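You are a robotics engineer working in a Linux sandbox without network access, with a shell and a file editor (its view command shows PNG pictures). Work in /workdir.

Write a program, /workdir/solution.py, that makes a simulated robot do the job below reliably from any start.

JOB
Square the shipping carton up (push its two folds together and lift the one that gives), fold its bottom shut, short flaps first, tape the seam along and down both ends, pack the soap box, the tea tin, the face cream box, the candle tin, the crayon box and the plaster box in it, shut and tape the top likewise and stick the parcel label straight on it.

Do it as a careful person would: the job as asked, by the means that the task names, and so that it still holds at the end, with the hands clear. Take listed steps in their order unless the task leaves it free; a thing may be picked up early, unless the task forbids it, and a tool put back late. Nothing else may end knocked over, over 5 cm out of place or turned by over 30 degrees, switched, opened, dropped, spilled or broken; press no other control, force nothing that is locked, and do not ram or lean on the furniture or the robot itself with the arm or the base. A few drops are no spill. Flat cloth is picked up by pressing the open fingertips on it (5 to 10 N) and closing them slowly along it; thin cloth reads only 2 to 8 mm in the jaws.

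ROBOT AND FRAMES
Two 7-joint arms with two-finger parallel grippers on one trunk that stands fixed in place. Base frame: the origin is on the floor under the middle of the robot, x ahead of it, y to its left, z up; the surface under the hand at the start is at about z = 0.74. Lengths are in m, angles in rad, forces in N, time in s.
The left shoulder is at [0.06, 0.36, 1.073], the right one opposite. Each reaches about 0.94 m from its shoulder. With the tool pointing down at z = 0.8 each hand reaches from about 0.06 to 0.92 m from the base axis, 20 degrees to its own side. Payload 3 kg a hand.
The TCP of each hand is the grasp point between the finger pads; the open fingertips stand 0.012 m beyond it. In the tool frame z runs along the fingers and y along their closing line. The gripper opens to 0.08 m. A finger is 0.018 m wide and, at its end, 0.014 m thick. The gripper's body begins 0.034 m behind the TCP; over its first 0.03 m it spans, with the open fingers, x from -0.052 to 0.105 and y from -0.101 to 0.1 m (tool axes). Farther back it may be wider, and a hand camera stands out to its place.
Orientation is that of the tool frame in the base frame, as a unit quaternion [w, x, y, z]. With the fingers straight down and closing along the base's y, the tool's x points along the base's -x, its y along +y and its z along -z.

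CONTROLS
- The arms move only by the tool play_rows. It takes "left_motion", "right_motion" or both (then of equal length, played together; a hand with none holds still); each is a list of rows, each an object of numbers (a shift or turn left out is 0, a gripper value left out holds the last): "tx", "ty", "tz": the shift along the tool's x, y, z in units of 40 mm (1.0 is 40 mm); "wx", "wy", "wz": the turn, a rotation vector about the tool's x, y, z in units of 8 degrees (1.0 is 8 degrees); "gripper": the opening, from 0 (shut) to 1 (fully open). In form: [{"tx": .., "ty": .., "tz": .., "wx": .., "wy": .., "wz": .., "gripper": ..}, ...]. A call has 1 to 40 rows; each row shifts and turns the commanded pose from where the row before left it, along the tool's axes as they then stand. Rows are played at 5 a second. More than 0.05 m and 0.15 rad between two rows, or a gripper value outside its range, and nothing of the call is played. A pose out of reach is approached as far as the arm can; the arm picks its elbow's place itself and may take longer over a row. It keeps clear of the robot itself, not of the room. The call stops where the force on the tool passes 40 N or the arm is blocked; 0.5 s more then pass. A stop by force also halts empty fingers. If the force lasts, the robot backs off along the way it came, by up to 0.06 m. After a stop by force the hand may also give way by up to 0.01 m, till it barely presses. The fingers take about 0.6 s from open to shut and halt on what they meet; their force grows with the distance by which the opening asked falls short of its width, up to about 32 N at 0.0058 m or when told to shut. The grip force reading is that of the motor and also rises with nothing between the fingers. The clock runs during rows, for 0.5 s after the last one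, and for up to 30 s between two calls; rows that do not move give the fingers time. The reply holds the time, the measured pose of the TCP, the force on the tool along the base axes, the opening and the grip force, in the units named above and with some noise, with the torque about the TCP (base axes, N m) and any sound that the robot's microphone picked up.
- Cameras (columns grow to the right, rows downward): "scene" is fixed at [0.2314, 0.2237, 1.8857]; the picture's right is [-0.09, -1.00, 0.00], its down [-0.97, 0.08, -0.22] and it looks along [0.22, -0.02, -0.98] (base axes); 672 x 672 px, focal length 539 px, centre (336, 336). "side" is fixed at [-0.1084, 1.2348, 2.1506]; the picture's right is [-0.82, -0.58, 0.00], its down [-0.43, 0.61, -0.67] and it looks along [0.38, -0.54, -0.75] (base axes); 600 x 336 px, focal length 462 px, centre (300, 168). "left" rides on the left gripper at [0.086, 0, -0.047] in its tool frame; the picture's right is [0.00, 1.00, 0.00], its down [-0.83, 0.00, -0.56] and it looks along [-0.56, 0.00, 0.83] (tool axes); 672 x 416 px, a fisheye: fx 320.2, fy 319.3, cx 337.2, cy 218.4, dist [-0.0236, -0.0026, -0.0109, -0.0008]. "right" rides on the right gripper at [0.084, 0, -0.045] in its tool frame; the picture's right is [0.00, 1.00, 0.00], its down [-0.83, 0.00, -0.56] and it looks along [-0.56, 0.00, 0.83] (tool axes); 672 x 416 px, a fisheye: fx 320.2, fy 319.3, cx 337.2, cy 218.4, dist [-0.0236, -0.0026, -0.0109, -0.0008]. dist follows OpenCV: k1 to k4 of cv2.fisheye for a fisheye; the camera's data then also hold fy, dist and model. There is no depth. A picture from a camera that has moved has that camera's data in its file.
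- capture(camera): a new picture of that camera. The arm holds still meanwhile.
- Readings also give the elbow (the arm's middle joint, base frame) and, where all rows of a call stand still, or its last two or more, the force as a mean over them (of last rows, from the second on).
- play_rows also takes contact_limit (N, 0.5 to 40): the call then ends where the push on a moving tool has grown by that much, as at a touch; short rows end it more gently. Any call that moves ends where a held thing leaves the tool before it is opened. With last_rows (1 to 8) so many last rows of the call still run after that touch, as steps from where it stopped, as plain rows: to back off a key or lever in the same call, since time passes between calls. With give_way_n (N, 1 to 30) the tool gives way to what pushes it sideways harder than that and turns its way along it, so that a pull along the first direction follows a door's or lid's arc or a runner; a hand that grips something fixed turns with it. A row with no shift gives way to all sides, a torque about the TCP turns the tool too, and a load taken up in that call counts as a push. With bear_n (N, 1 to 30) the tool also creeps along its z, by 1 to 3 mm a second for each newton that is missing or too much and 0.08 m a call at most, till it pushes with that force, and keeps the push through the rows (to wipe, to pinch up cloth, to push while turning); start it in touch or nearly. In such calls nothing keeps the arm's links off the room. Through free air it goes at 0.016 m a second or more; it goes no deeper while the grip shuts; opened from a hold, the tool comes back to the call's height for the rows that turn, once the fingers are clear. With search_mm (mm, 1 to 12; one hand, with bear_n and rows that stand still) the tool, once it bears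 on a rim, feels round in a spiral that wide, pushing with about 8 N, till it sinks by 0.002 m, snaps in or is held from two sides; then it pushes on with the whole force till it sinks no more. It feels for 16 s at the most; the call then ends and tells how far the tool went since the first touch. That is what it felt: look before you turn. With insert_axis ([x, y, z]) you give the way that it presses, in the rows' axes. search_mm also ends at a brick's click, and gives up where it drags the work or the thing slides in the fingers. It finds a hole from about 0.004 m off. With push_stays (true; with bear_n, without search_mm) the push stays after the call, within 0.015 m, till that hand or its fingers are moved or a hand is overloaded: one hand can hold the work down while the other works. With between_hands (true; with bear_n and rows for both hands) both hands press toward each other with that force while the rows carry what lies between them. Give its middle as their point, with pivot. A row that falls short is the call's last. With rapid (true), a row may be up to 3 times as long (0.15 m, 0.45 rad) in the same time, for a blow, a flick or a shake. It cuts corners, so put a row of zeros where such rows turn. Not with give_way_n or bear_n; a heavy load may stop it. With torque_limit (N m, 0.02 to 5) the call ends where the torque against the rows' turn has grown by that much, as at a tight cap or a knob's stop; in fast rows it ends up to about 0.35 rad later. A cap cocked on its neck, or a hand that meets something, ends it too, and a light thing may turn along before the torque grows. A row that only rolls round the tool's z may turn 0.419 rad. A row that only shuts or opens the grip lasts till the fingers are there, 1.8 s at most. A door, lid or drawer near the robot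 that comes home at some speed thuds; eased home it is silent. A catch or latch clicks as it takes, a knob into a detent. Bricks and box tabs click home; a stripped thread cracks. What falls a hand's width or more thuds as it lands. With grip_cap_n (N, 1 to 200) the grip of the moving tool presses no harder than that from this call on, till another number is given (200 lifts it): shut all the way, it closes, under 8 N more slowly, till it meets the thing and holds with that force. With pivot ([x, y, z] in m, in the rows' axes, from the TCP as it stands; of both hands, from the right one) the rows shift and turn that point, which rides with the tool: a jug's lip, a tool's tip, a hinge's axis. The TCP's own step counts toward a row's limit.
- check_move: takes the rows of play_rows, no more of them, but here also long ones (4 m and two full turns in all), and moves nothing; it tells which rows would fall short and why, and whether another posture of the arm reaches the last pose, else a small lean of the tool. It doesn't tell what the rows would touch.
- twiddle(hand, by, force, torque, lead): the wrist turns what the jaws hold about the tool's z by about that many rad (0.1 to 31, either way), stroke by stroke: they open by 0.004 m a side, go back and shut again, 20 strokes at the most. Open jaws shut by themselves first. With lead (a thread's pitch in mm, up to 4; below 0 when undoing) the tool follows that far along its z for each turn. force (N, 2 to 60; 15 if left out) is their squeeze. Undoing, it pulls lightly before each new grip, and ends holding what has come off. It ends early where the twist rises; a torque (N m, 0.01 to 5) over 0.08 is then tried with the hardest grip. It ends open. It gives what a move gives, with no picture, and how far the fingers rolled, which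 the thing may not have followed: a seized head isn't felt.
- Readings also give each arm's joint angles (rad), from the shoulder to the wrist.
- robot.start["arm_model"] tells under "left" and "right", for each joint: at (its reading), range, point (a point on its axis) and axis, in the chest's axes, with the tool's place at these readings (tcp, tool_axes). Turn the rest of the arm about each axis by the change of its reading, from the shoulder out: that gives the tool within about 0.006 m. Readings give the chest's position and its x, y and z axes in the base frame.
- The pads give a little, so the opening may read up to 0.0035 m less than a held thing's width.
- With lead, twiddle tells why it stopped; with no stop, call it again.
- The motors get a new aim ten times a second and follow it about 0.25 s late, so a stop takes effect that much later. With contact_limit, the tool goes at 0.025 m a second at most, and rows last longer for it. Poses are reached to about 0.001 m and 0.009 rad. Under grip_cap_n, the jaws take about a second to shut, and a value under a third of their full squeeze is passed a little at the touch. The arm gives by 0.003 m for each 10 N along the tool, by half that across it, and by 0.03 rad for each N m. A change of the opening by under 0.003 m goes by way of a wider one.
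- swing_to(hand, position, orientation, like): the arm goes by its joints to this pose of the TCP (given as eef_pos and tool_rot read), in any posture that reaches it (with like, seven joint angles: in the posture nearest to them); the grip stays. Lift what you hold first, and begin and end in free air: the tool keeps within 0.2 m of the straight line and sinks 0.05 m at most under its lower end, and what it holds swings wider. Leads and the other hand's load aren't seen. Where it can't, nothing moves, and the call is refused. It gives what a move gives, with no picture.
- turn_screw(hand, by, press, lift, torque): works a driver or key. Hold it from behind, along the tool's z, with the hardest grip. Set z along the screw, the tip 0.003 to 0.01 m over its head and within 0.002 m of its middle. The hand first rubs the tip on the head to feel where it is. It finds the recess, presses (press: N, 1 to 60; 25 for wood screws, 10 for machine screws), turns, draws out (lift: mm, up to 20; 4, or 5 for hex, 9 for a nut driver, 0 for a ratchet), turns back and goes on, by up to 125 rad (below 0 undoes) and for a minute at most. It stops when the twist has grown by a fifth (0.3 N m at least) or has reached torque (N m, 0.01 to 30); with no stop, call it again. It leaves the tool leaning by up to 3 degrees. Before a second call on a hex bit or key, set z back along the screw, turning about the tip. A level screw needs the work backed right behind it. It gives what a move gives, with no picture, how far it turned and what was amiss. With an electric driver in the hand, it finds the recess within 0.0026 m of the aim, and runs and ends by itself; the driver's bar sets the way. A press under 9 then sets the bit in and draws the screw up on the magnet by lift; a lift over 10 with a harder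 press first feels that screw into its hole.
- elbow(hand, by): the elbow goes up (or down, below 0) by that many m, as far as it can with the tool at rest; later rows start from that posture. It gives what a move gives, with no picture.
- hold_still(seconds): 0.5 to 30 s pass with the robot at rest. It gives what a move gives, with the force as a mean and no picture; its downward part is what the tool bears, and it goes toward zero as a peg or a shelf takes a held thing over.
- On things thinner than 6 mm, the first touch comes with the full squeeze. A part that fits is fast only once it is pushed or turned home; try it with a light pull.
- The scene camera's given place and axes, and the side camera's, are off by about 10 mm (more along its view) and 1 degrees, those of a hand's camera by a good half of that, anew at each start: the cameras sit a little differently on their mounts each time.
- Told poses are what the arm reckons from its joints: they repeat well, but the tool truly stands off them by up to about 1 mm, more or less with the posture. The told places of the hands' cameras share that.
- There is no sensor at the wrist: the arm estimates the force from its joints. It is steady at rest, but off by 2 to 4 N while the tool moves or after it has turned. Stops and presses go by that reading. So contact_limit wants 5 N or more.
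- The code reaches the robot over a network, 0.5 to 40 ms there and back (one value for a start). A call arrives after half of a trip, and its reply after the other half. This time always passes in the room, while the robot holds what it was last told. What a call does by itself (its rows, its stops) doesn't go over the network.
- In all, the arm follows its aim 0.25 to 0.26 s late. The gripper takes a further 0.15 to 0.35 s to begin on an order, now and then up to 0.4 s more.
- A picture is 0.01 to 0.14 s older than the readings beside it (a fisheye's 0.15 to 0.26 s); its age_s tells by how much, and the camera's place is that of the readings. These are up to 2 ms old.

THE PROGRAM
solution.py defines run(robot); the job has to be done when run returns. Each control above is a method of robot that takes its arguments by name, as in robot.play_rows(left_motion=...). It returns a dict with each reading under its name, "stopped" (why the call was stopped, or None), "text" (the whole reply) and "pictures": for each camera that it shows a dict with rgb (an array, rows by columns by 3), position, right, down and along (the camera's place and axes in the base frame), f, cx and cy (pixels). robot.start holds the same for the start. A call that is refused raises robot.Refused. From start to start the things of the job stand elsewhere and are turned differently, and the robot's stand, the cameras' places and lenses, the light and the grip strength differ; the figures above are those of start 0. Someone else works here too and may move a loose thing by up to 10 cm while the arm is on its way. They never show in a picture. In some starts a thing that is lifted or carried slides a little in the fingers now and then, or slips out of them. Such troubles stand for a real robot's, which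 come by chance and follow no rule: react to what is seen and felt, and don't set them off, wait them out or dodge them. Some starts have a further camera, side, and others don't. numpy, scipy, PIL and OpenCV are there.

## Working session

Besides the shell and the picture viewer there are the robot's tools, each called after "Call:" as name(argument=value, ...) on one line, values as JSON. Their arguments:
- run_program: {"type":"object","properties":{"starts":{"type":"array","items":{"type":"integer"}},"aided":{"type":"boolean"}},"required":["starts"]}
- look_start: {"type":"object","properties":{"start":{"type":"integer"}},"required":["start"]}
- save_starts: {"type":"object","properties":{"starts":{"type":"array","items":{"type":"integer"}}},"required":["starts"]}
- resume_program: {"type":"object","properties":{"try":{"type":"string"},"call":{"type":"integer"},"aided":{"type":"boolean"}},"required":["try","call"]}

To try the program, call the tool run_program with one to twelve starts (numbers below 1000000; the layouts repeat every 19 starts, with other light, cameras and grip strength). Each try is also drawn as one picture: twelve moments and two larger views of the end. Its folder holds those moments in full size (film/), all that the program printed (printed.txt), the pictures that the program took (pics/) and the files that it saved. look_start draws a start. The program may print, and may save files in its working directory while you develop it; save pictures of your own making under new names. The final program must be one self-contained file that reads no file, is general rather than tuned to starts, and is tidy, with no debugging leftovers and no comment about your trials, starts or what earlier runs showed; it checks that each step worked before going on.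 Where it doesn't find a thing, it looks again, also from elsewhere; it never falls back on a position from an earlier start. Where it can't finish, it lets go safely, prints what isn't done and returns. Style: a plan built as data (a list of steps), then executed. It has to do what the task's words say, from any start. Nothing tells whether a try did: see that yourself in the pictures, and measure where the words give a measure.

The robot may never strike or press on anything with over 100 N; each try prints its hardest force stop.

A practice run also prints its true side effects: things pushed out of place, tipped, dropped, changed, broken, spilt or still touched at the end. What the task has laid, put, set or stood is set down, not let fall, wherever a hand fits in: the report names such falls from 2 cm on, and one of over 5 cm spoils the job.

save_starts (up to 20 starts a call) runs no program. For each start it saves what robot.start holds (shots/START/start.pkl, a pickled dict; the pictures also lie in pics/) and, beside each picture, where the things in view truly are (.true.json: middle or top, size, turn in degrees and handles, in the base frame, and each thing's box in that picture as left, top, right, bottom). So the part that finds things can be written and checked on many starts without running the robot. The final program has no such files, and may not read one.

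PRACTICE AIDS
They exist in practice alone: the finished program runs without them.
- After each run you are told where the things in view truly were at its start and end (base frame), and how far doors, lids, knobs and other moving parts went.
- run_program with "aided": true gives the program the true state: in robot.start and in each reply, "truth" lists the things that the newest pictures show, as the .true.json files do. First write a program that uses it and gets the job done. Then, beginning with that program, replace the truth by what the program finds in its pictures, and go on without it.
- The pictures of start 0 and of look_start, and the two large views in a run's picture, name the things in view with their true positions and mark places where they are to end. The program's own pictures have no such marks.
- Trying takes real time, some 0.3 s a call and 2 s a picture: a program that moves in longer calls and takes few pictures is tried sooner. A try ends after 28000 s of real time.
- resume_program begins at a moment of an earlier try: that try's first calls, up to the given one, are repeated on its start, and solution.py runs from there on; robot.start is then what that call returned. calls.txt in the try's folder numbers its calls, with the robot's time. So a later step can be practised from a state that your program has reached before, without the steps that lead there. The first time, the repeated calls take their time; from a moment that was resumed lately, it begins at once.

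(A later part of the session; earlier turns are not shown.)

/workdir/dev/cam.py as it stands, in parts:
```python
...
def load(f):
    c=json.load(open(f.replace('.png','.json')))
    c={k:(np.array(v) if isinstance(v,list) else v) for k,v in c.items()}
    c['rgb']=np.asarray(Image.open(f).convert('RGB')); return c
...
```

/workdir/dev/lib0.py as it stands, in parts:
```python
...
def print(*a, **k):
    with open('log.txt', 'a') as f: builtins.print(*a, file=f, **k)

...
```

```bash
cd /workdir && for i in 3 5 6 7 8 9 10 11 12 13 14 15; do echo "#### e$i"; cat dev/e$i.py; done
```

```text
#### e3
def run(robot):
    g = Rig(robot)
    C, e = flat_pose(g)
    def L(s, h, R): return pose(C + e * s + Z * (h + 0.012), R)
    g.move(left=L(-0.2, 0.25, frame(-Z, Y)), right=L(0.085, 0.15, DOWN))
    g.move(right=L(0.085, 0.015, DOWN))
    g.last = robot.play_rows(right_motion=[{'tx': 0}] * 6, bear_n=12); g.say(); g.aim['right'] = g.at('right')
    g.move(right=pose(A(-0.04, 0.06, 0)) @ g.aim['right'], speed=0.06, bear_n=12); truth(g, 'dragged'); g.say()
    g.aim['right'] = g.at('right')
    g.move(right=pose(Z * .1) @ g.aim['right']); truth(g, 'up'); g.say()
    for ll, lh, rl, rh in ((10, 0.0035, 10, 0.0095), (5, 0.002, 15, 0.007), (10, .0035, -10, 0.003)):
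        C, e = flat_pose(g); n = np.cross(Z, e)
        RL = turn(n, -ll) @ frame(-Z, -e); RR = turn(n, rl) @ frame(-Z, -e)
        def PL(s, h): return pose(C + e * s + Z * h, RL) @ pose([0.009, 0, -0.012])
        def PR(s, h): return pose(C + e * s + Z * h, RR) @ pose([-0.009, 0, -0.012])
        g.move(left=PL(-0.128, 0.06), right=PR(0.298, 0.06), grip={'left': 0.03, 'right': 0.03})
        g.move(left=PL(-0.128, lh), right=PR(0.298, rh), speed=0.1); g.still(); g.say()
        f0 = g.force('left') - g.force('right')
        def sq(): return -(g.force('left') - g.force('right') - f0) @ e / 2
        def rep(tag):
            T = truth(g, f"{tag} sq={sq():.1f} gap={((g.at('right') @ A(.009,0,.012,1) - g.at('left') @ A(-.009,0,.012,1))[:3] @ e):.4f}")
            return T['C left wall']['now'] if 'C left wall' in T else 180 - T['C back wall']['now']
        g.move(left=PL(-0.118, lh), right=PR(0.288, rh), speed=0.02); rep('touch')
        g.move(left=PL(-0.117, lh), right=PR(0.286, rh + 0.015), speed=0.02); a = rep('lift')
        s = 0.286
        while sq() < 28 and a < 8 and s > 0.265:
            s -= 0.002; g.move(right=PR(s, rh + 0.015)); a = rep(f'{s:.3f}')
        if a >= 8: break
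        g.move(left=PL(-0.118, lh), right=PR(0.288, rh), speed=0.03)
        g.move(left=[PL(-0.128, lh), PL(-0.128, 0.05)], right=[PR(0.298, rh), PR(0.298, 0.05)], speed=0.1)
    else: return
    def arc(a): return PR(0.12 + 0.17 * math.cos(rad(a)), rh + 0.17 * (math.sin(rad(a)) - math.sin(rad(2))))
    prev = 8
    for a in (15, 30, 45, 60):
        g.move(right=[arc(b) for b in np.linspace(prev, a, 5)[1:]], speed=0.05); prev = a
        rep(f'arc {a}')
    g.shot('left'); g.shot('side')
#### e5
def run(robot):
    g = Rig(robot)
    ll, lh, rl, rh = 10, .0035, 0, 0.003
    C, e = flat_pose(g); n = np.cross(Z, e)
    def PL(s, h, ll=10): return pose(C + e * s + Z * h, turn(n, -ll) @ frame(-Z, -e)) @ pose([0.009, 0, -0.012])
    def PR(s, h, rl=-5): return pose(C + e * s + Z * h, turn(n, rl) @ frame(-Z, -e)) @ pose([-0.009, 0, -0.012])
    g.move(left=PL(-0.128, 0.06), right=PR(0.298, 0.06), grip={'left': 0.03, 'right': 0.03})
    g.move(left=PL(-0.128, lh), right=PR(0.298, rh), speed=0.1); g.say()
    f0 = g.force('left') - g.force('right')
    def sq(): return -(g.force('left') - g.force('right') - f0) @ e / 2
    def rep(tag):
        T = truth(g, f"{tag} sq={sq():.1f}")
        return T['C left wall']['now'] if 'C left wall' in T else 180 - T['C back wall']['now']
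    g.move(left=PL(-0.116, lh), right=PR(0.286, rh), speed=0.02); rep('touch')
    g.move(left=PL(-0.111, lh), right=PR(0.281, rh + 0.02), speed=0.02); a = rep('lift')
    def arc(a, x=0): return PR(0.12 + 0.17 * math.cos(rad(a)) + 0.0035 * math.sin(rad(a)) + x, 0.0095 + 0.17 * (math.sin(rad(a)) - math.sin(rad(2))), -np.interp(a, [0, 40], [5, 17])) @ pose([0, 0, 0.007])
    prev = 9
    for a, x in ((20, -.007), (30, -.004), (40, 0), (50, .002), (60, .002), (60, .006), (55, .008), (50, .008), (45, .008), (40, .008), (35, .008), (30, .008), (25, .008), (40, .002), (60, .002), (70, .002), (75, .002), (80, .002), (85, .002), (90, .002)):
        g.move(right=[arc(b, x) for b in np.linspace(prev, a, 4)[1:]], speed=0.08); prev = a
        rep(f'arc {a} {x}')
        if sq() > 22: break
    g.shot('scene'); g.shot('side')
#### e6
def run(robot):
    g = Rig(robot); truth(g, 'start')
    C, e = flat_pose(g); e = -Y; n = np.cross(Z, e)
    a0 = wall(g)
    H = C + e * 0.12 + Z * 0.0035
    edge = (g.at('right') @ A(.009, 0, .012, 1))[:3]
    v = edge - H; v -= n * (v @ n); print(v)
    R = g.aim['right'][:3, :3]
    def arc(a, d): return pose(H + turn(n, a0 - a) @ (v - unit(v) * d), turn(n, min(12, (a - a0) * .3)) @ R) @ pose([-.009, 0, -.012])
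    L0 = g.aim['left']
    g.move(right=[arc(a0 + 4, .008), arc(a0 + 12, .010)], left=[shift(L0, -e * .003), shift(L0, -e * .02)], speed=.04); truth(g, 'a')
    g.move(left=shift(L0, -e * .05 + Z * .1)); truth(g, 'left off')
    g.move(left=shift(L0, -e * .25 + Z * .25))
    prev = a0 + 12
    for a in (130, 145, 160, 168, 168, 160, 150, 140, 130, 120, 110, 100, 90):
        g.move(right=[arc(b, .010) for b in np.linspace(prev, a, 4)[1:]], speed=0.08); prev = a
        truth(g, f'arc {a:.0f}')
    g.move(right=shift(g.aim['right'], Z * 0.05 + e * .03)); truth(g, 'free')
    for i in range(2): g.still(2); truth(g, 'free')
#### e7
def run(robot):
    g = Rig(robot); truth(g, 'start')
    C = A(.546, .28, TABLE); e = -Y; n = np.cross(Z, e); a = rad(wall(g))
    c = C + Z * .002 + .085 * (e * math.cos(a) + Z * math.sin(a))
    # close-ups of the right hand
    P = A(.5, -.05, 1.12)
    g.move(right=shift(g.aim['right'], Z * .1))
    g.move(right=pose(P, DOWN), left=look_pose(A(.48, .2, 1.17), A(.48, -.05, 1.17), Z)); g.say(); g.shot('left')
    g.move(right=pose(P, turn(Z, 90) @ DOWN)); g.say(); g.shot('left')
    g.move(right=pose(P + A(0, .03, .05), frame(Y, -X))); g.say(); g.shot('left')
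    g.move(right=pose(P, DOWN), left=pose([.45, .5, 1.1], DOWN))
    def side(sg, s, phi, beta=50):
        d = turn(e, phi) @ -Z
        z = -sg * e * math.cos(rad(beta)) + d * math.sin(rad(beta))
        return pose(sg * e * s, frame(z, sg * e)) @ pose([.009, 0, -.012])
    def both(c, s, phi): return dict(left=shift(side(-1, s, phi), c), right=shift(side(1, s, phi), c))
    c1 = c + Z * .01
    g.move(**both(c1 + Z * .15, .15, 45), grip={'left': .05, 'right': .05}); g.say()
    g.move(**both(c1, .14, 45)); g.say(); truth(g, 'beside')
    g.move(**both(c1, .121, 45), speed=.03); truth(g, 'touch')
    g.move(**both(c1, .115, 45), speed=.03); truth(g, 'squeeze'); g.shot('side')
    way = [both(c1 + Z * .09, .115, 45)] + [both(c1 + Z * .09, .115, p) for p in np.linspace(45, -45, 13)[1:]]
    g.move(left=[w['left'] for w in way], right=[w['right'] for w in way]); truth(g, 'turned'); g.say()
    c2 = A(c1[0], c1[1], TABLE + .137)
    g.move(**both(c2, .115, -45), speed=.06); truth(g, 'down'); g.shot('side')
    g.move(**both(c2, .15, -45), speed=.03); T = truth(g, 'free')
    g.move(**both(c2 + Z * .15, .2, 0)); T = truth(g, 'free'); g.shot('side'); g.shot('scene')
    for t in g.last['truth']: print(t)
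#### e8
def run(robot):
    g = Rig(robot); truth(g, 'start')
    c = A(.539, .266, .923); e = turn(Z, -89) @ X; n = np.cross(Z, e)
    R = frame(-Z, -n)
    def P(sg, a, r=.042, back=0):
        d = Z * math.cos(rad(a)) - sg * e * math.sin(rad(a)); o = sg * e * math.cos(rad(a)) + Z * math.sin(rad(a))
        p = c + sg * e * (.122 + back) + d * r + o * .002
        return pose(p + sg * e * (.054 if a <= 90 else .04) + Z * .012, R)
    def arc(a, b, **k):
        al = np.linspace(a, b, int(abs(a - b) / 10) + 2)[1:]
        r = lambda a: np.interp(a, [0, 60, 90, 135], [.05, .04, .032, .04])
        g.move(left=[P(-1, t, r(t)) for t in al], right=[P(1, t, r(t)) for t in al], speed=.1); truth(g, f'arc {b}')
    g.swing('right', shift(P(1, 0, back=.03), Z * .1), like=[.9, .3, 0, 1.7, 0, 1.2, .9]); g.say()
    g.move(left=P(-1, 0, .05, .01), right=P(1, 0, .05, .01), grip={'left': .08, 'right': .08}); g.say(); truth(g)
    prev = 0
    for a in (20, 45, 0, 70, 90, 70, 50, 30, 10, 90, 'w', 70, 50, 30, 10, 90, 110, 130, 110, 90, 60, 30):
        if a == 'w':
            for i in range(3): g.still(1.5); truth(g, 'hold')
        else: arc(prev, a); prev = a
    g.shot('side')
#### e9
def run(robot):
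    g = Rig(robot); truth(g, 'start')
    c = A(.539, .266, .923); e = turn(Z, -89) @ X; n = np.cross(Z, e)
    R = frame(-Z, -n)
    def P(sg, a, back=0, up=0):
        r = np.interp(a, [0, 60, 90, 135], [.05, .04, .032, .04])
        d = Z * math.cos(rad(a)) - sg * e * math.sin(rad(a)); o = sg * e * math.cos(rad(a)) + Z * math.sin(rad(a))
        p = c + sg * e * (.122 + back) + d * r + o * .002
        return pose(p + sg * e * (.054 if a <= 90 else .04) + Z * (.012 + up), R)
    g.swing('right', P(1, 0, .03, .1), like=[.9, .3, 0, 1.7, 0, 1.2, .9])
    both(g, P, [(0, .015, .06), (0, .015)], grip={'left': .08, 'right': .08}); truth(g)
    both(g, P, np.linspace(0, 130, 11), speed=.1); g.still(1); truth(g, 'in')
    both(g, P, [110, 90, 70, (70, 0, .1)]); truth(g, 'out')
    pin = pose(c - n * .087 + Z * .07, frame(-Z, e))
    g.move(left=shift(pin, Z * .05), right=pose([.55, -.15, 1.1], DOWN), grip={'left': .03, 'right': .05})
    g.move(left=pin); print(g.grip('left', 0, grip_cap_n=200))
    c1 = A(.58, .12, .927)
    g.move(left=[pose(c + (c1 - c) * A(s, s, 0), turn(Z, -91 * s)) @ pose(-c) @ pin for s in np.linspace(0, 1, 14)[1:]]); truth(g, 'turned')
    g.grip('left', .05); truth(g, 'free')
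    T = thing(g, 'shipping carton inside'); print(T)
    c = A(*T['top'][:2], .927)
    def Q(sg, a, back=0, up=0):
        r = np.interp(a, [0, 60, 90], [.06, .045, .04])
        d = Z * math.cos(rad(a)) + sg * Y * math.sin(rad(a)); o = -sg * Y * math.cos(rad(a)) + Z * math.sin(rad(a))
        return shift(side(-Y, sg, .087 + back, 0, 55), c + d * r + o * .002 + Z * up)
    g.move(left=shift(g.aim['left'], Z * .05))
    both(g, Q, [(0, .03, .06), (0, .015)]); g.say()
    both(g, Q, np.linspace(0, 40, 5), speed=.1); truth(g, 'long')
    both(g, Q, [50, 60, 70], speed=.1); truth(g, 'long')
    both(g, Q, [80, 90, 95], speed=.1); truth(g, 'long'); g.still(1); g.say(); g.shot('side')
    both(g, Q, [70, 50, 35, (35, .02, .06)]); truth(g, 'long free')
    H = pose(c - X * .06 + Z * .014, DOWN)
    G = pose([.598, -.175, .769]) @ GRIP
    g.move(left=shift(H, Z * .08), right=shift(G, Z * .15), grip={'left': .06, 'right': .04})
    g.move(left=shift(H, Z * .004), right=G, speed=.08); truth(g, 'hold')
    g.move(left=shift(H, Z * -.002), speed=.03); truth(g, 'hold')
    g.move(left=shift(H, Z * -.007), speed=.03); truth(g, 'hold'); g.say()
    print(g.grip('right', 0)); print(thing(g, 'blue tape gun'))
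    g.move(right=shift(G, Z * .12)); print(thing(g, 'blue tape gun')); g.shot('right')
    S = gun(c + X * (.124 + .012 + .02) - Z * .05, -X, 0)
    g.move(right=[shift(S, A(-.05, -.2, .15)), shift(S, Z * .12), S]); g.say(); print(thing(g, 'blue tape gun'), (S @ inv(GRIP))[:3, 3]); g.shot('right'); g.shot('side'); g.shot('scene'); g.shot('left')
#### e10
def main(robot):
    g = Rig(robot); truth(g, 'start')
    c = A(.582, .12, .927)
    def Q(sg, a, back=0, up=0):
        dx = -.058 if sg > 0 else .01
        r = np.interp(a, [0, 10, 45, 45.01, 90], [.085, .084, .084, .071, .045])
        d = Z * math.cos(rad(a)) + sg * Y * math.sin(rad(a)); o = -sg * Y * math.cos(rad(a)) + Z * math.sin(rad(a))
        return pose(c - sg * Y * (.087 + back) + d * r + o * .002 + Z * up + X * dx, turn(X, 45 * sg) @ DOWN) @ pose([0, sg * .013 * (a > 45), -.012])
    K = pose(c - Y * .01 - Z * .002, turn(X, -35) @ frame(-Z, -Y)) @ pose([.009, 0, -.012])
    g.move(left=shift(g.aim['left'], Z * .06))
    g.move(left=shift(K, Z * .11 - Y * .01), right=Q(1, 0, .04, .06), grip={'left': .08, 'right': 0}); g.say()
    g.move(left=[shift(K, Z * .03 - Y * .01), K], right=Q(1, 0, .012, .012), speed=.1); g.say(); truth(g, 'pinned'); g.shot('side')
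    for b in ((0, 5, 10), (15, 20), (30, 40, 45)):
        g.move(right=[Q(1, a) for a in b], speed=.08); truth(g, 'long')
    g.say(); g.shot('side')
    g.move(left=[shift(K, Z * .03 + Y * .01), shift(K, Z * .12 + Y * .03)]); truth(g, 'left off')
    g.move(left=[Q(-1, 0, .04, .06), Q(-1, 0, .012, .012)], grip={'left': 0}); g.move(right=[Q(1, a) for a in (50, 60, 70, 80, 92)], speed=.08); truth(g, 'right flat')
    for b in ((0, 5, 10), (20, 30, 40, 50), (60, 70, 80, 92)):
        g.move(left=[Q(-1, a) for a in b], speed=.08); truth(g, 'long')
    g.still(1); g.say(); g.shot('side')
    g.move(left=shift(g.aim['left'], Z * .1), right=shift(g.aim['right'], Z * .1), speed=.08); truth(g, 'long free')
    H = pose(c - X * .06 + Z * .014, DOWN)
    G = pose([.504, -.192, .769]) @ GRIP
    g.move(left=shift(g.aim['left'], Z * .02), right=shift(G, Z * .25), grip={'left': .06, 'right': .04})
    g.move(left=shift(H, Z * .08), right=shift(G, Z * .08))
    g.move(left=shift(H, Z * .004), right=shift(G, Z * .002), speed=.08); truth(g, 'hold')
    g.move(left=shift(H, Z * -.002), right=G, speed=.03); truth(g, 'hold')
    g.move(left=shift(H, Z * -.006), speed=.03); truth(g, 'hold'); g.say()
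    print(g.grip('right', 0)); print(thing(g, 'blue tape gun'))
    g.move(right=shift(G, Z * .12)); print(thing(g, 'blue tape gun')); g.shot('right')
    S = gun(c + X * (.124 + .012 + .02) - Z * .05, -X, 0)
    g.move(right=[shift(S, A(-.05, -.2, .15)), shift(S, Z * .12), S]); g.say(); print(thing(g, 'blue tape gun'), (S @ inv(GRIP))[:3, 3]); g.shot('right'); g.shot('side'); g.shot('scene'); g.shot('left')
#### e11
GRIP = pose([.045, 0, -.016], turn(Y, -3) @ DOWN)
def main(robot):
    g = Rig(robot); truth(g, 'start')
    g.aim['left'] = pose([.522, .12, .935], DOWN)
    g.aim['right'] = pose([.771, .136, 1.067], frame(Y, Z))
    c = A(.582, .106, .929); t = turn(Z, 173) @ X
    def P(s, h, lam=0): return gun(c + t * s + Z * h, t, lam)
    def rep(tag):
        truth(g, tag); e = thing(g, 'blue tape gun')
        print('    roller', np.round(((g.at('right') @ inv(GRIP) @ A(.235, -.033, 0, 1))[:3] - c) @ np.column_stack([t, np.cross(Z, t), Z]), 4), 'M', g.last['right_torque'], e and (e['centre'], e['tilt']), [x for x in g.last['truth'] if 'tape' in x['name'] and 'gun' not in x['name']])
    g.move(right=P(-.146, -.05)); rep('near')
    for s in (-.138, -.134, -.130):
        g.move(right=P(s, -.05), speed=.03); rep(f'wall {s}')
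    g.shot('side')
    for h in (-.035, -.02, 0):
        g.move(right=P(-.130, h), speed=.05); rep(f'up {h}')
    g.move(right=[P(-.127, .006, -5), P(-.122, .009, -12)], speed=.05); rep('corner')
    g.move(right=P(-.10, .008, -25), speed=.06); rep('top')
    for s in (-.08, -.05, -.02):
        g.move(right=P(s, .008, -25), speed=.06); rep(f'top {s}')
    g.say(); g.shot('side'); g.shot('scene')
    g.move(left=shift(g.aim['left'], Z * .06), speed=.06); rep('left up')
    g.move(left=look_pose(c + A(.02, .2, .15), c + A(.06, 0, 0), Z)); rep('look'); g.shot('left')
#### e12
GRIP = pose([.045, 0, -.016], turn(Y, -3) @ DOWN)
def main(robot):
    g = Rig(robot); truth(g, 'start')
    c = A(.582, .106, .929); t = turn(Z, 173) @ X; r = np.cross(Z, t)
    def P(s, h, lam=0): return gun(c + t * s + Z * h, t, lam)
    def B(s, h, lam): return P(s, h, lam) @ inv(GRIP) @ pose([.235 - .2255, -.033 + .006, 0]) @ GRIP
    g.aim['right'] = P(-.02, .008, -25)
    def rep(tag):
        truth(g, tag); e = thing(g, 'blue tape gun')
        print('    roller', np.round(((g.at('right') @ inv(GRIP) @ A(.235, -.033, 0, 1))[:3] - c) @ np.column_stack([t, r, Z]), 4), 'M', g.last['right_torque'], e and (e['centre'], e['tilt']))
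    H = shift(side(r, -1, .065, 0, 45), c) @ pose([-.018, 0, 0])
    g.move(left=[shift(H, Z * .04), shift(H, Z * -.004)], grip={'left': .08}); rep('hold'); g.say()
    g.move(right=[P(-.02 + .138 * k, .008, -25 + 75 * k) for k in np.linspace(0, 1, 19)[1:]], speed=.15); rep('end')
    g.move(right=[P(.126, .007, 55), P(.131, .0, 58)], speed=.05); rep('corner')
    for h in (-.025, -.055):
        g.move(right=P(.132, h, 58), speed=.05); rep(f'down {h}')
    g.say(); g.shot('side')
    for lam in (45, 38, 31, 24):
        g.move(right=B(.120, -.032, lam), speed=.05, spin=.3); rep(f'cut {lam}')
    g.move(right=B(.120, -.04, 24), speed=.05); rep('push')
    g.move(right=B(.16, -.04, 30), speed=.05); rep('away'); g.shot('side')
    g.move(left=shift(H, Z * .08))
    g.move(left=look_pose(c + A(-.2, .2, .08), c + A(-.13, 0, -.03), Z)); rep('look'); g.shot('left')
    g.move(left=[shift(H, Z * .12 + Y * .1), look_pose(c + A(.22, .16, .09), c + A(.12, 0, -.03), Z)]); rep('look'); g.shot('left')
#### e13
GRIP = pose([.045, 0, -.016], turn(Y, -3) @ DOWN)
def main(robot):
    g = Rig(robot); truth(g, 'start')
    g.aim['left'] = pose([.522, .12, .935], DOWN)
    g.aim['right'] = pose([.771, .136, 1.067], frame(Y, Z))
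    c = A(.582, .106, .929); t = turn(Z, 173) @ X
    def P(s, h, lam=0): return gun(c + t * s + Z * h, t, lam)
    def rep(tag):
        print(tag, np.round(((g.at('right') @ inv(GRIP) @ A(.235, -.033, 0, 1))[:3] - c) @ np.column_stack([t, np.cross(Z, t), Z]), 4), 'F', g.force('right'), 'M', g.last['right_torque'], [l for l in g.last['text'].split('\n') if 'heard' in l])
        return 'rip' in g.last['text'].split('heard')[-1] and 'heard' in g.last['text']
    for lam, s in ((-20, -.130), (-35, -.130), (-35, -.127), (-50, -.130), (-50, -.128)):
        g.move(right=P(-.15, -.065, lam)); rep('near')
        g.move(right=P(s, -.065, lam), speed=.04); rep(f'wall {lam} {s}')
        g.move(right=P(s, -.012, lam), speed=.06)
        if rep('up'): break
        g.move(right=P(-.15, -.012, lam))
    print({k: v for k, v in g.last.items() if k not in ('truth', 'pictures')})
    g.shot('side')
#### e14
def main(robot):
    g = Rig(robot)
    L = A(.632, -.33, .815); d = X
    def rep(tag): print(tag, g.last['t'], g.force('right'), g.force('left'), g.last['right_opening'], thing(g, 'parcel label'), [l for l in g.last['text'].split('\n') if 'heard' in l])
    g.move(left=look_pose(A(.70, .14, 1.0), A(.9, .1, .86), Z), right=pose([.5, -.33, 1.0], DOWN)); g.shot('left')
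    def H(p, rho=38): return pose(p, frame(d * math.cos(rad(rho)) - Z * math.sin(rad(rho)), np.cross(d, Z)))
    P = H(L - d * .050)
    g.move(right=[shift(P, -d * .04 + Z * .05), shift(P, -d * .03 + Z * .003)], left=look_pose(L + A(-.05, .25, .15), L + A(-.03, 0, .02), Z), grip={'right': .036}); g.say()
    g.move(right=shift(P, Z * .003 - d * .004), speed=.05); rep('at'); g.shot('left'); g.shot('right')
    g.grip('right', 0); rep('shut'); g.shot('left')
    for k in (.02, .05, .11):
        g.move(right=shift(P, -d * k + Z * (.003 + k * .15)), speed=.06); rep(f'pull {k}')
    g.shot('left'); g.shot('right')
    # on to the flat carton
    B = A(.489, .04, .7535); d = Y
    g.move(left=look_pose(B + A(.2, .15, .12), B + A(0, -.03, .02), Z), right=H(B - d * .05 + Z * .15)); rep('over'); g.shot('left')
    g.move(right=H(B - d * .05 + Z * .04, 50), speed=.08); rep('low'); g.shot('left')
#### e15
import pickle
def main(robot):
    g = Rig(robot)
    def P(x, y, z, yaw, pitch, roll): return pose([x, y, z], turn(X, roll) @ turn(Z, yaw) @ turn(Y, pitch) @ DOWN)
    views = [((.42, .45, 1.12, 0, 0, 0), (.42, -.12, 1.12, 0, 0, 0)),
             ((.50, .50, 1.05, 0, 40, 0), (.52, .05, 1.08, 0, 32, 0)),
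             ((.50, .62, 1.08, -20, 15, -30), (.50, -.10, 1.10, -45, 10, -25)),
             ((.50, .32, 1.10, 45, 10, 25), (.52, -.30, 1.04, 0, 40, 0)),
             ((.52, .20, 1.10, -30, 25, 0), (.48, -.42, 1.06, 30, 15, 30))]
    T = {e['name']: e for e in g.last['truth']}; out = []
    for l, r in views:
        g.move(left=P(*l), right=P(*r), speed=.24, spin=.72); g.say()
        for h in HANDS:
            c = g.shot(h); c['hand'] = h; c['tool'] = g.at(h); out.append(c)
            for e in g.last['truth']: T[e['name']] = e
    pickle.dump((out, T, {k: v for k, v in robot.start.items() if k != 'pictures'}), open('survey.pkl', 'wb'))
```

```bash
cd /workdir && cat dev/kin.py dev/lay.py dev/mont.py dev/last; ls runs; python3 -c "
import json
print(json.dumps(json.load(open('shots/13/pics/000_scene.true.json'))))" 2>/dev/null || ls shots/13 shots/13/pics
```

```text
"""offline Panda model (standard DH) in the readings' joint convention"""
import numpy as np, math
from scipy.spatial.transform import Rotation as Rot
LO=np.array([-2.86234,-1.72788,-2.86234,.10472,-2.86234,-.57596,-3.64774]);HI=np.array([2.86234,1.72788,2.86234,3.03687,2.86234,3.12414,2.07694])
DH=[(0,0,0),(0,0,-1),(0,.316,1),(.0825,0,1),(-.0825,.384,-1),(0,0,1),(.088,0,1)]
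SG={'right':np.array([1,1,1,-1,1,-1,1.]),'left':np.array([-1,1,-1,-1,-1,-1,-1.])}
def frames(h,q):
    m=1 if h=='right' else -1
    s=SG[h]*q+np.array([0,0,0,0,0,math.pi,m*math.pi/4])
    T=np.eye(4);T[:3,3]=[.06,-.36*m,1.073];out=[]
    for (a,d,al),t in zip(DH,s):
        c,sn=math.cos(t),math.sin(t);ca=1-abs(al)
        T=T@np.array([[c,-sn,0,a],[sn*ca,c*ca,-al,-al*d],[sn*al,c*al,ca,ca*d],[0,0,0,1]]);out.append(T)
    t=math.pi-m*math.pi/4;c,sn=math.cos(t),math.sin(t)
    out.append(T@np.array([[c,-sn,0,0],[sn,c,0,0],[0,0,1,.207],[0,0,0,1]]))
    return np.array(out)
def jac(h,F):
    z=F[:7,:3,2]*SG[h][:,None];return np.vstack([np.cross(z,F[7,:3,3]-F[:7,:3,3]).T,z.T])
def err(T,G):
    R=G[:3,:3]@T[:3,:3].T;w=np.array([R[2,1]-R[1,2],R[0,2]-R[2,0],R[1,0]-R[0,1]])/2
    s=np.linalg.norm(w);a=math.atan2(s,(np.trace(R)-1)/2)
    return np.r_[G[:3,3]-T[:3,3],w*(a/s if s>1e-9 else 1)]
def ik(h,q,G,it=30,pull=None,k=0.):
    q=np.array(q,float)
    for i in range(it):
        F=frames(h,q);e=err(F[7],G)
        if np.abs(e).max()<1e-4 and (pull is None or i>=it//2):break
        J=jac(h,F);w=np.ones(7)
        for _ in range(3):
            Jw=J*w;Ji=(w[:,None]*Jw.T)@np.linalg.inv(Jw@Jw.T+1e-4*np.eye(6));d=Ji@e
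            if pull is not None and i<it//2:
                n=w*k*(pull(q) if callable(pull) else pull-q);d=d+n-Ji@(J@n)
            bad=((q+d>HI)|(q+d<LO))&(w>0)
            if not bad.any():break
            w[bad]=0
        d*=min(1,.3/(np.abs(d).max()+1e-9));q=np.clip(q+d,LO,HI)
    e=err(frames(h,q)[7],G)
    return q,np.linalg.norm(e[:3])+.2*np.linalg.norm(e[3:])
def line(a,b,r,n=None):
    a,b=np.array(a,float),np.array(b,float);n=n or int(np.linalg.norm(a-b)/r*1.5)+2
    return [np.r_[a+(b-a)*s,r] for s in np.linspace(0,1,n)]
LINKS=[line((0,0,-.3),(0,0,-.05),.07),line((0,0,-.07),(0,0,.07),.06)+line((0,-.07,.03),(0,-.16,0),.06),line((0,0,-.14),(0,0,-.07),.06)+line((.03,.03,-.04),(.08,.05,0),.056),line((0,0,-.06),(0,0,.06),.056)+line((-.04,.04,.03),(-.0825,.1,0),.056),
 line((0,0,-.28),(0,0,-.21),.056)+line((0,.06,-.17),(0,.085,-.05),.032)+line((0,.04,0),(0,.08,0),.05),line((0,0,-.01),(0,0,.015),.048)+line((.088,.04,0),(.088,-.015,0),.045),line((0,0,.03),(0,0,.075),.043)+line((.03,.03,.082),(.05,.05,.082),.024)]
LINKS=[np.array(l) for l in LINKS]
def spheres(h,q):
    F=frames(h,q)
    return np.vstack([np.c_[l[:,:3]@F[i,:3,:3].T+F[i,:3,3],l[:,3],np.full(len(l),i+1)] for i,l in enumerate(LINKS)])
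def pose(p,R=np.eye(3)):
    T=np.eye(4);T[:3,:3]=R;T[:3,3]=p;return T
def box(name,lo,hi,T=np.eye(4)):
    lo,hi=np.array(lo,float),np.array(hi,float);return (name,T@pose((lo+hi)/2),np.abs(hi-lo)/2)
def ry(d):return Rot.from_euler('y',d,degrees=True).as_matrix()
def hand(T,op):
    B=[box('body',(-.02,-.101,-.034),(.02,.101,-.06)),box('body',(-.026,-.101,-.048),(.026,.101,-.07)),box('body',(-.031,-.101,-.06),(.031,.101,-.103)),box('block',(-.052,-.016,-.045),(-.02,.016,-.085)),
       box('cam',(-.012,)*3,(.012,)*3,pose((.089,0,-.057),ry(-34))),box('stalk',(-.032,-.004,-.004),(.032,.004,.004),pose((.052,0,-.082),ry(-25)))]
    for s in (-1,1):
        B+=[box('tip',(-.009,s*op/2,-.008),(.009,s*(op/2+.014),.012)),box('finger',(-.01,s*(op/2+.01),-.016),(.01,s*(op/2+.02),-.008)),box('finger',(-.0105,s*(op/2+.008),-.034),(.0105,s*(op/2+.026),-.016))]
    return [(n,T@M,s) for n,M,s in B]
_P={}
def pts(b,step=.005):
    k=tuple(np.round(b[2],4))
    if k not in _P:
        ax=[np.linspace(-s,s,int(2*s/step)+2) for s in b[2]];G=np.stack(np.meshgrid(*ax,indexing='ij'),-1).reshape(-1,3)
        _P[k]=G[(np.abs(np.abs(G)-b[2])<1e-9).sum(1)>=2]
    return _P[k]@b[1][:3,:3].T+b[1][:3,3]
def sdf(b,P):
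    d=np.abs((P-b[1][:3,3])@b[1][:3,:3])-b[2];return np.linalg.norm(np.maximum(d,0),axis=-1)+np.minimum(d.max(-1),0)
def dist(As,Bs,far=.05):
    best=(far,'','')
    for a in As:
        for b in Bs:
            if max(sdf(b,a[1][:3,3])-np.linalg.norm(a[2]),sdf(a,b[1][:3,3])-np.linalg.norm(b[2]))>best[0]:continue
            d=min(sdf(b,pts(a)).min(),sdf(a,pts(b)).min())
            if d<best[0]:best=(round(float(d),4),a[0],b[0])
    return best
def sdist(S,Bs,far=.05):
    best=(far,'','')
    for b in Bs:
        d=sdf(b,S[:,:3])-S[:,3];i=d.argmin()
        if d[i]<best[0]:best=(round(float(d[i]),4),'link%d'%S[i,4],b[0])
    return best
def ss(S,U):
    d=np.linalg.norm(S[:,None,:3]-U[None,:,:3],axis=-1)-S[:,None,3]-U[None,:,3];i,j=np.unravel_index(d.argmin(),d.shape)
    return (round(float(d[i,j]),4),'link%d'%S[i,4],'link%d'%U[j,4])
def gunboxes(T):
    return [box('handle',(-.06,-.011,-.017),(.06,.011,.017),T),box('roller',(.225,-.043,-.028),(.245,-.023,.028),T),box('nose',(.17,-.025,-.028),(.225,-.005,.024),T)]+[box('roll',(-.054,-.022,-.028),(.054,.022,.028),T@pose((.13,.026,0),Rot.from_euler('z',a,degrees=True).as_matrix())) for a in (0,45,90,135)]
def allik(h,T,n=90):
    """every solution on a grid of j7 (full circle): array (n,4,7), nan where none"""
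    m=1 if h=='right' else -1
    r7=np.linspace(-math.pi,math.pi,n,endpoint=False)-.785
    z=T[:3,2];P=T[:3,3]-.207*z-np.array([.06,-.36*m,1.073])
    a=-(m*r7+math.pi);x6=np.cos(a)[:,None]*T[:3,0]+np.sin(a)[:,None]*T[:3,1];z6=np.cross(x6,-z)
    W=P-.088*x6;d=np.linalg.norm(W,axis=1);w=W/d[:,None]
    l1,l2=math.hypot(.316,.0825),math.hypot(.384,.0825);b1,b2=math.atan2(.0825,.316),math.atan2(.0825,.384)
    out=np.full((n,4,7),np.nan)
    with np.errstate(invalid='ignore'):
        aw=np.arccos((l2*l2+d*d-l1*l1)/(2*l2*d))+b2;as_=np.arccos((l1*l1+d*d-l2*l2)/(2*l1*d))+b1
        wx,wz=(w*x6).sum(1),w@z;base=np.arctan2(wx,wz);off=np.arccos(np.cos(aw)/np.hypot(wx,wz))
            r6=(base+s*off+1.87)%(2*math.pi)-1.87;z5=np.cos(r6)[:,None]*z+np.sin(r6)[:,None]*x6
            k=np.cross(w,z5);k/=np.linalg.norm(k,axis=1)[:,None]
            z3=np.cos(as_)[:,None]*w-np.sin(as_)[:,None]*np.cross(k,w)
            q5=np.arctan2((np.cross(k,-z6)*z5).sum(1),(k*-z6).sum(1))
            for j,u in enumerate((1,-1)):
                q2=u*np.arccos(z3[:,2]);q1=np.arctan2(u*z3[:,1],u*z3[:,0]);k2=np.c_[-np.sin(q1),np.cos(q1),0*q1]
                q3=np.arctan2((np.cross(k2,k)*z3).sum(1),(k2*k).sum(1))
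                out[:,2*i+j]=np.c_[m*q1,q2,m*q3,aw+as_,m*q5,r6,r7]
    return out
def bframes(h,Q):
    m=1 if h=='right' else -1
    s=SG[h]*Q+np.array([0,0,0,0,0,math.pi,m*math.pi/4]);N=len(Q)
    T=np.tile(pose([.06,-.36*m,1.073]),(N,1,1));out=[]
    for (a,d,al),t in zip(DH+[(0,.207,0)],list(s.T)+[np.full(N,math.pi-m*math.pi/4)]):
        c,sn=np.cos(t),np.sin(t);ca=1-abs(al);o=0*c
        T=T@np.array([[c,-sn,o,o+a],[sn*ca,c*ca,o-al,o-al*d],[sn*al,c*al,o+ca,o+ca*d],[o,o,o,o+1]]).transpose(2,0,1);out.append(T)
    return np.stack(out,1)
LI=np.concatenate([[i]*len(l) for i,l in enumerate(LINKS)]);LP=np.vstack(LINKS);RAD=LP[:,3]
def bspheres(h,Q):
    F=bframes(h,Q)[:,LI];return np.einsum('nkij,kj->nki',F[...,:3,:3],LP[:,:3])+F[...,:3,3]
import json,glob,pickle,os,numpy as np
def layout(s):
    T={}
    for d in [f'/workdir/shots/{s}']:
        for f in sorted(glob.glob(d+'/pics/*.true.json')):
            j=json.load(open(f)); j=j if isinstance(j,list) else j['things']
            for e in j: T[e['name']]=e
    for f in glob.glob('/workdir/runs/*/survey.pkl'):
        if int(f.split('start')[1].split('/')[0])%19==s: T.update(pickle.load(open(f,'rb'))[1])
    return T
if __name__=='__main__':
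    L={}
    for s in range(19):
        T=layout(s); L[s]=T
        g=lambda n:(*T[n]['centre'][:2],round(T[n]['yaw'])) if n in T else None
        k=T.get('labelled carton'); 
        print(s,'table',k and (round(k['centre'][0]+.02,2),round(k['centre'][1]+1.35,2)),'leaf',g('carton leaflet'),'tray',g('picking tray'),'gun',g('blue tape gun'),'feed',g('label feeder'))
    print({n for T in L.values() for n in T if 'shipping' not in n})
    pickle.dump(L,open('/workdir/dev/layouts.pkl','wb'))
#!/usr/bin/env python3
"""mont.py out cols scale gamma files..."""
import sys, numpy as np
from PIL import Image, ImageDraw
out,cols,sc,gam=sys.argv[1],int(sys.argv[2]),float(sys.argv[3]),float(sys.argv[4])
ims=[]
for f in sys.argv[5:]:
    crop=None
    if ':' in f: f,c=f.split(':'); crop=tuple(map(int,c.split(',')))
    im=Image.open(f).convert('RGB')
    if crop: im=im.crop(crop)
    im=im.resize((int(im.width*sc),int(im.height*sc)),Image.LANCZOS)
    im=Image.fromarray((255*(np.asarray(im)/255.)**gam).astype('uint8'))
    ImageDraw.Draw(im).text((3,3),f.split('/')[-1],fill=(255,255,0)); ims.append(im)
w=max(i.width for i in ims);h=max(i.height for i in ims)
W=Image.new('RGB',(w*min(cols,len(ims)),h*((len(ims)+cols-1)//cols)))
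for i,im in enumerate(ims): W.paste(im,(w*(i%cols),h*(i//cols)))
W.save('/workdir/pics/'+out+'.png')
#!/bin/bash
d=$(ls -d /workdir/runs/* | tail -1); date +%T; echo $d; cut -c1-${1:-220} $d/log.txt
002_start6
003_start6
004_start6
005_start0
005_start1
005_start12
005_start17
005_start18
005_start2
006_start13
007_start13
008_start13
009_start13
010_start13
011_start13
012_start13
013_start13
014_start13
015_start13
016_start13
017_start13
018_start13
019_start13
020_start13
021_start13
022_start13
023_start13
024_start13
025_start19
025_start20
025_start21
025_start22
025_start23
025_start24
025_start25
025_start26
025_start27
025_start28
025_start29
025_start30
{"time_s": 0.0, "things": [{"name": "shipping carton", "centre": [0.583, 0.21, 0.742], "size": [0.24, 0.101, 0.004], "yaw": -90.0, "tilt": 0, "foot_top_z": [0.74, 0.743]}, {"name": "soap box", "centre": [0.805, 0.63, 0.758], "size": [0.075, 0.048, 0.028], "yaw": -57.0, "tilt": 0, "foot_top_z": [0.744, 0.772], "box": [137, 213, 180, 250]}, {"name": "shipping carton inside", "top": [0.538, 0.21, 0.828], "size": [0.228, 0.158], "yaw": -90.0}, {"name": "tea tin", "centre": [0.855, 0.544, 0.765], "size": [0.05, 0.05, 0.042], "yaw": -40.0, "tilt": 0, "foot_top_z": [0.744, 0.786], "box": [187, 199, 213, 228]}, {"name": "face cream box", "centre": [0.905, 0.457, 0.765], "size": [0.048, 0.048, 0.042], "yaw": -64.0, "tilt": 0, "foot_top_z": [0.744, 0.786], "box": [227, 180, 257, 214]}, {"name": "candle tin", "centre": [0.731, 0.587, 0.761], "size": [0.052, 0.052, 0.034], "yaw": -95.0, "tilt": 0, "foot_top_z": [0.744, 0.778], "box": [157, 251, 185, 278]}, {"name": "crayon box", "centre": [0.781, 0.5, 0.754], "size": [0.078, 0.045, 0.02], "yaw": -62.0, "tilt": 0, "foot_top_z": [0.744, 0.764], "box": [194, 232, 235, 265]},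 {"name": "plaster box", "centre": [0.831, 0.414, 0.757], "size": [0.07, 0.044, 0.026], "yaw": -56.0, "tilt": 0, "foot_top_z": [0.744, 0.77], "box": [237, 214, 276, 248]}, {"name": "parcel label", "centre": [0.632, -0.33, 0.815], "size": [0.076, 0.114, 0.0], "yaw": -90.0, "tilt": 0, "foot_top_z": [0.814, 0.816], "box": [590, 322, 630, 383]}, {"name": "shipping carton back top flap", "centre": [0.677, 0.04, 0.752], "handles": [[0.712, 0.04, 0.752]], "moves": "turns", "axis": [0.0, 1.0, 0.0], "pivot": [0.634, 0.04, 0.752], "now": 0.0, "shut_open": [90.0, 0.0], "box": [362, 292, 473, 343]}, {"name": "shipping carton back wall", "centre": [0.583, 0.04, 0.752], "moves": "turns", "axis": [-1.0, 0.0, 0.0], "pivot": [0.583, -0.08, 0.75], "now": 178.0, "shut_open": [90.0, 0.0], "box": [354, 330, 475, 392]}, {"name": "shipping carton left bottom flap", "centre": [0.493, 0.245, 0.749], "handles": [[0.458, 0.218, 0.75]], "moves": "turns", "axis": [0.0, -1.0, 0.03], "pivot": [0.536, 0.245, 0.749], "now": 0.0, "shut_open": [90.0, 0.0], "box": [270, 367, 354, 417]}, {"name": "blue tape gun", "centre": [0.598, -0.175, 0.769], "size": [0.307, 0.125, 0.058], "yaw": 0.0, "tilt": 0, "foot_top_z": [0.74, 0.798], "handles": [[0.504, -0.192, 0.769]], "box": [490, 336, 548, 442]}, {"name": "shipping carton left wall", "centre": [0.583, 0.245, 0.749], "moves": "turns", "axis": [-1.0, 0.0, 0.0], "pivot": [0.583, 0.16, 0.75], "now": 2.0, "shut_open": [90.0, 0.0], "box": [274, 323, 360, 376]}, {"name": "shipping carton back bottom flap", "centre": [0.489, 0.04, 0.752], "handles": [[0.454, 0.001, 0.752]], "moves": "turns", "axis": [0.0, -1.0, 0.0], "pivot": [0.532, 0.04, 0.752], "now": 0.0, "shut_open": [90.0, 0.0], "box": [352, 378, 470, 433]}, {"name": "shipping carton front bottom flap", "centre":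 [0.489, 0.21, 0.742], "handles": [[0.454, 0.249, 0.742]], "moves": "turns", "axis": [0.0, 1.0, 0.0], "pivot": [0.532, 0.21, 0.742], "now": 0.0, "shut_open": [90.0, 0.0], "box": [270, 378, 379, 423]}]}
```

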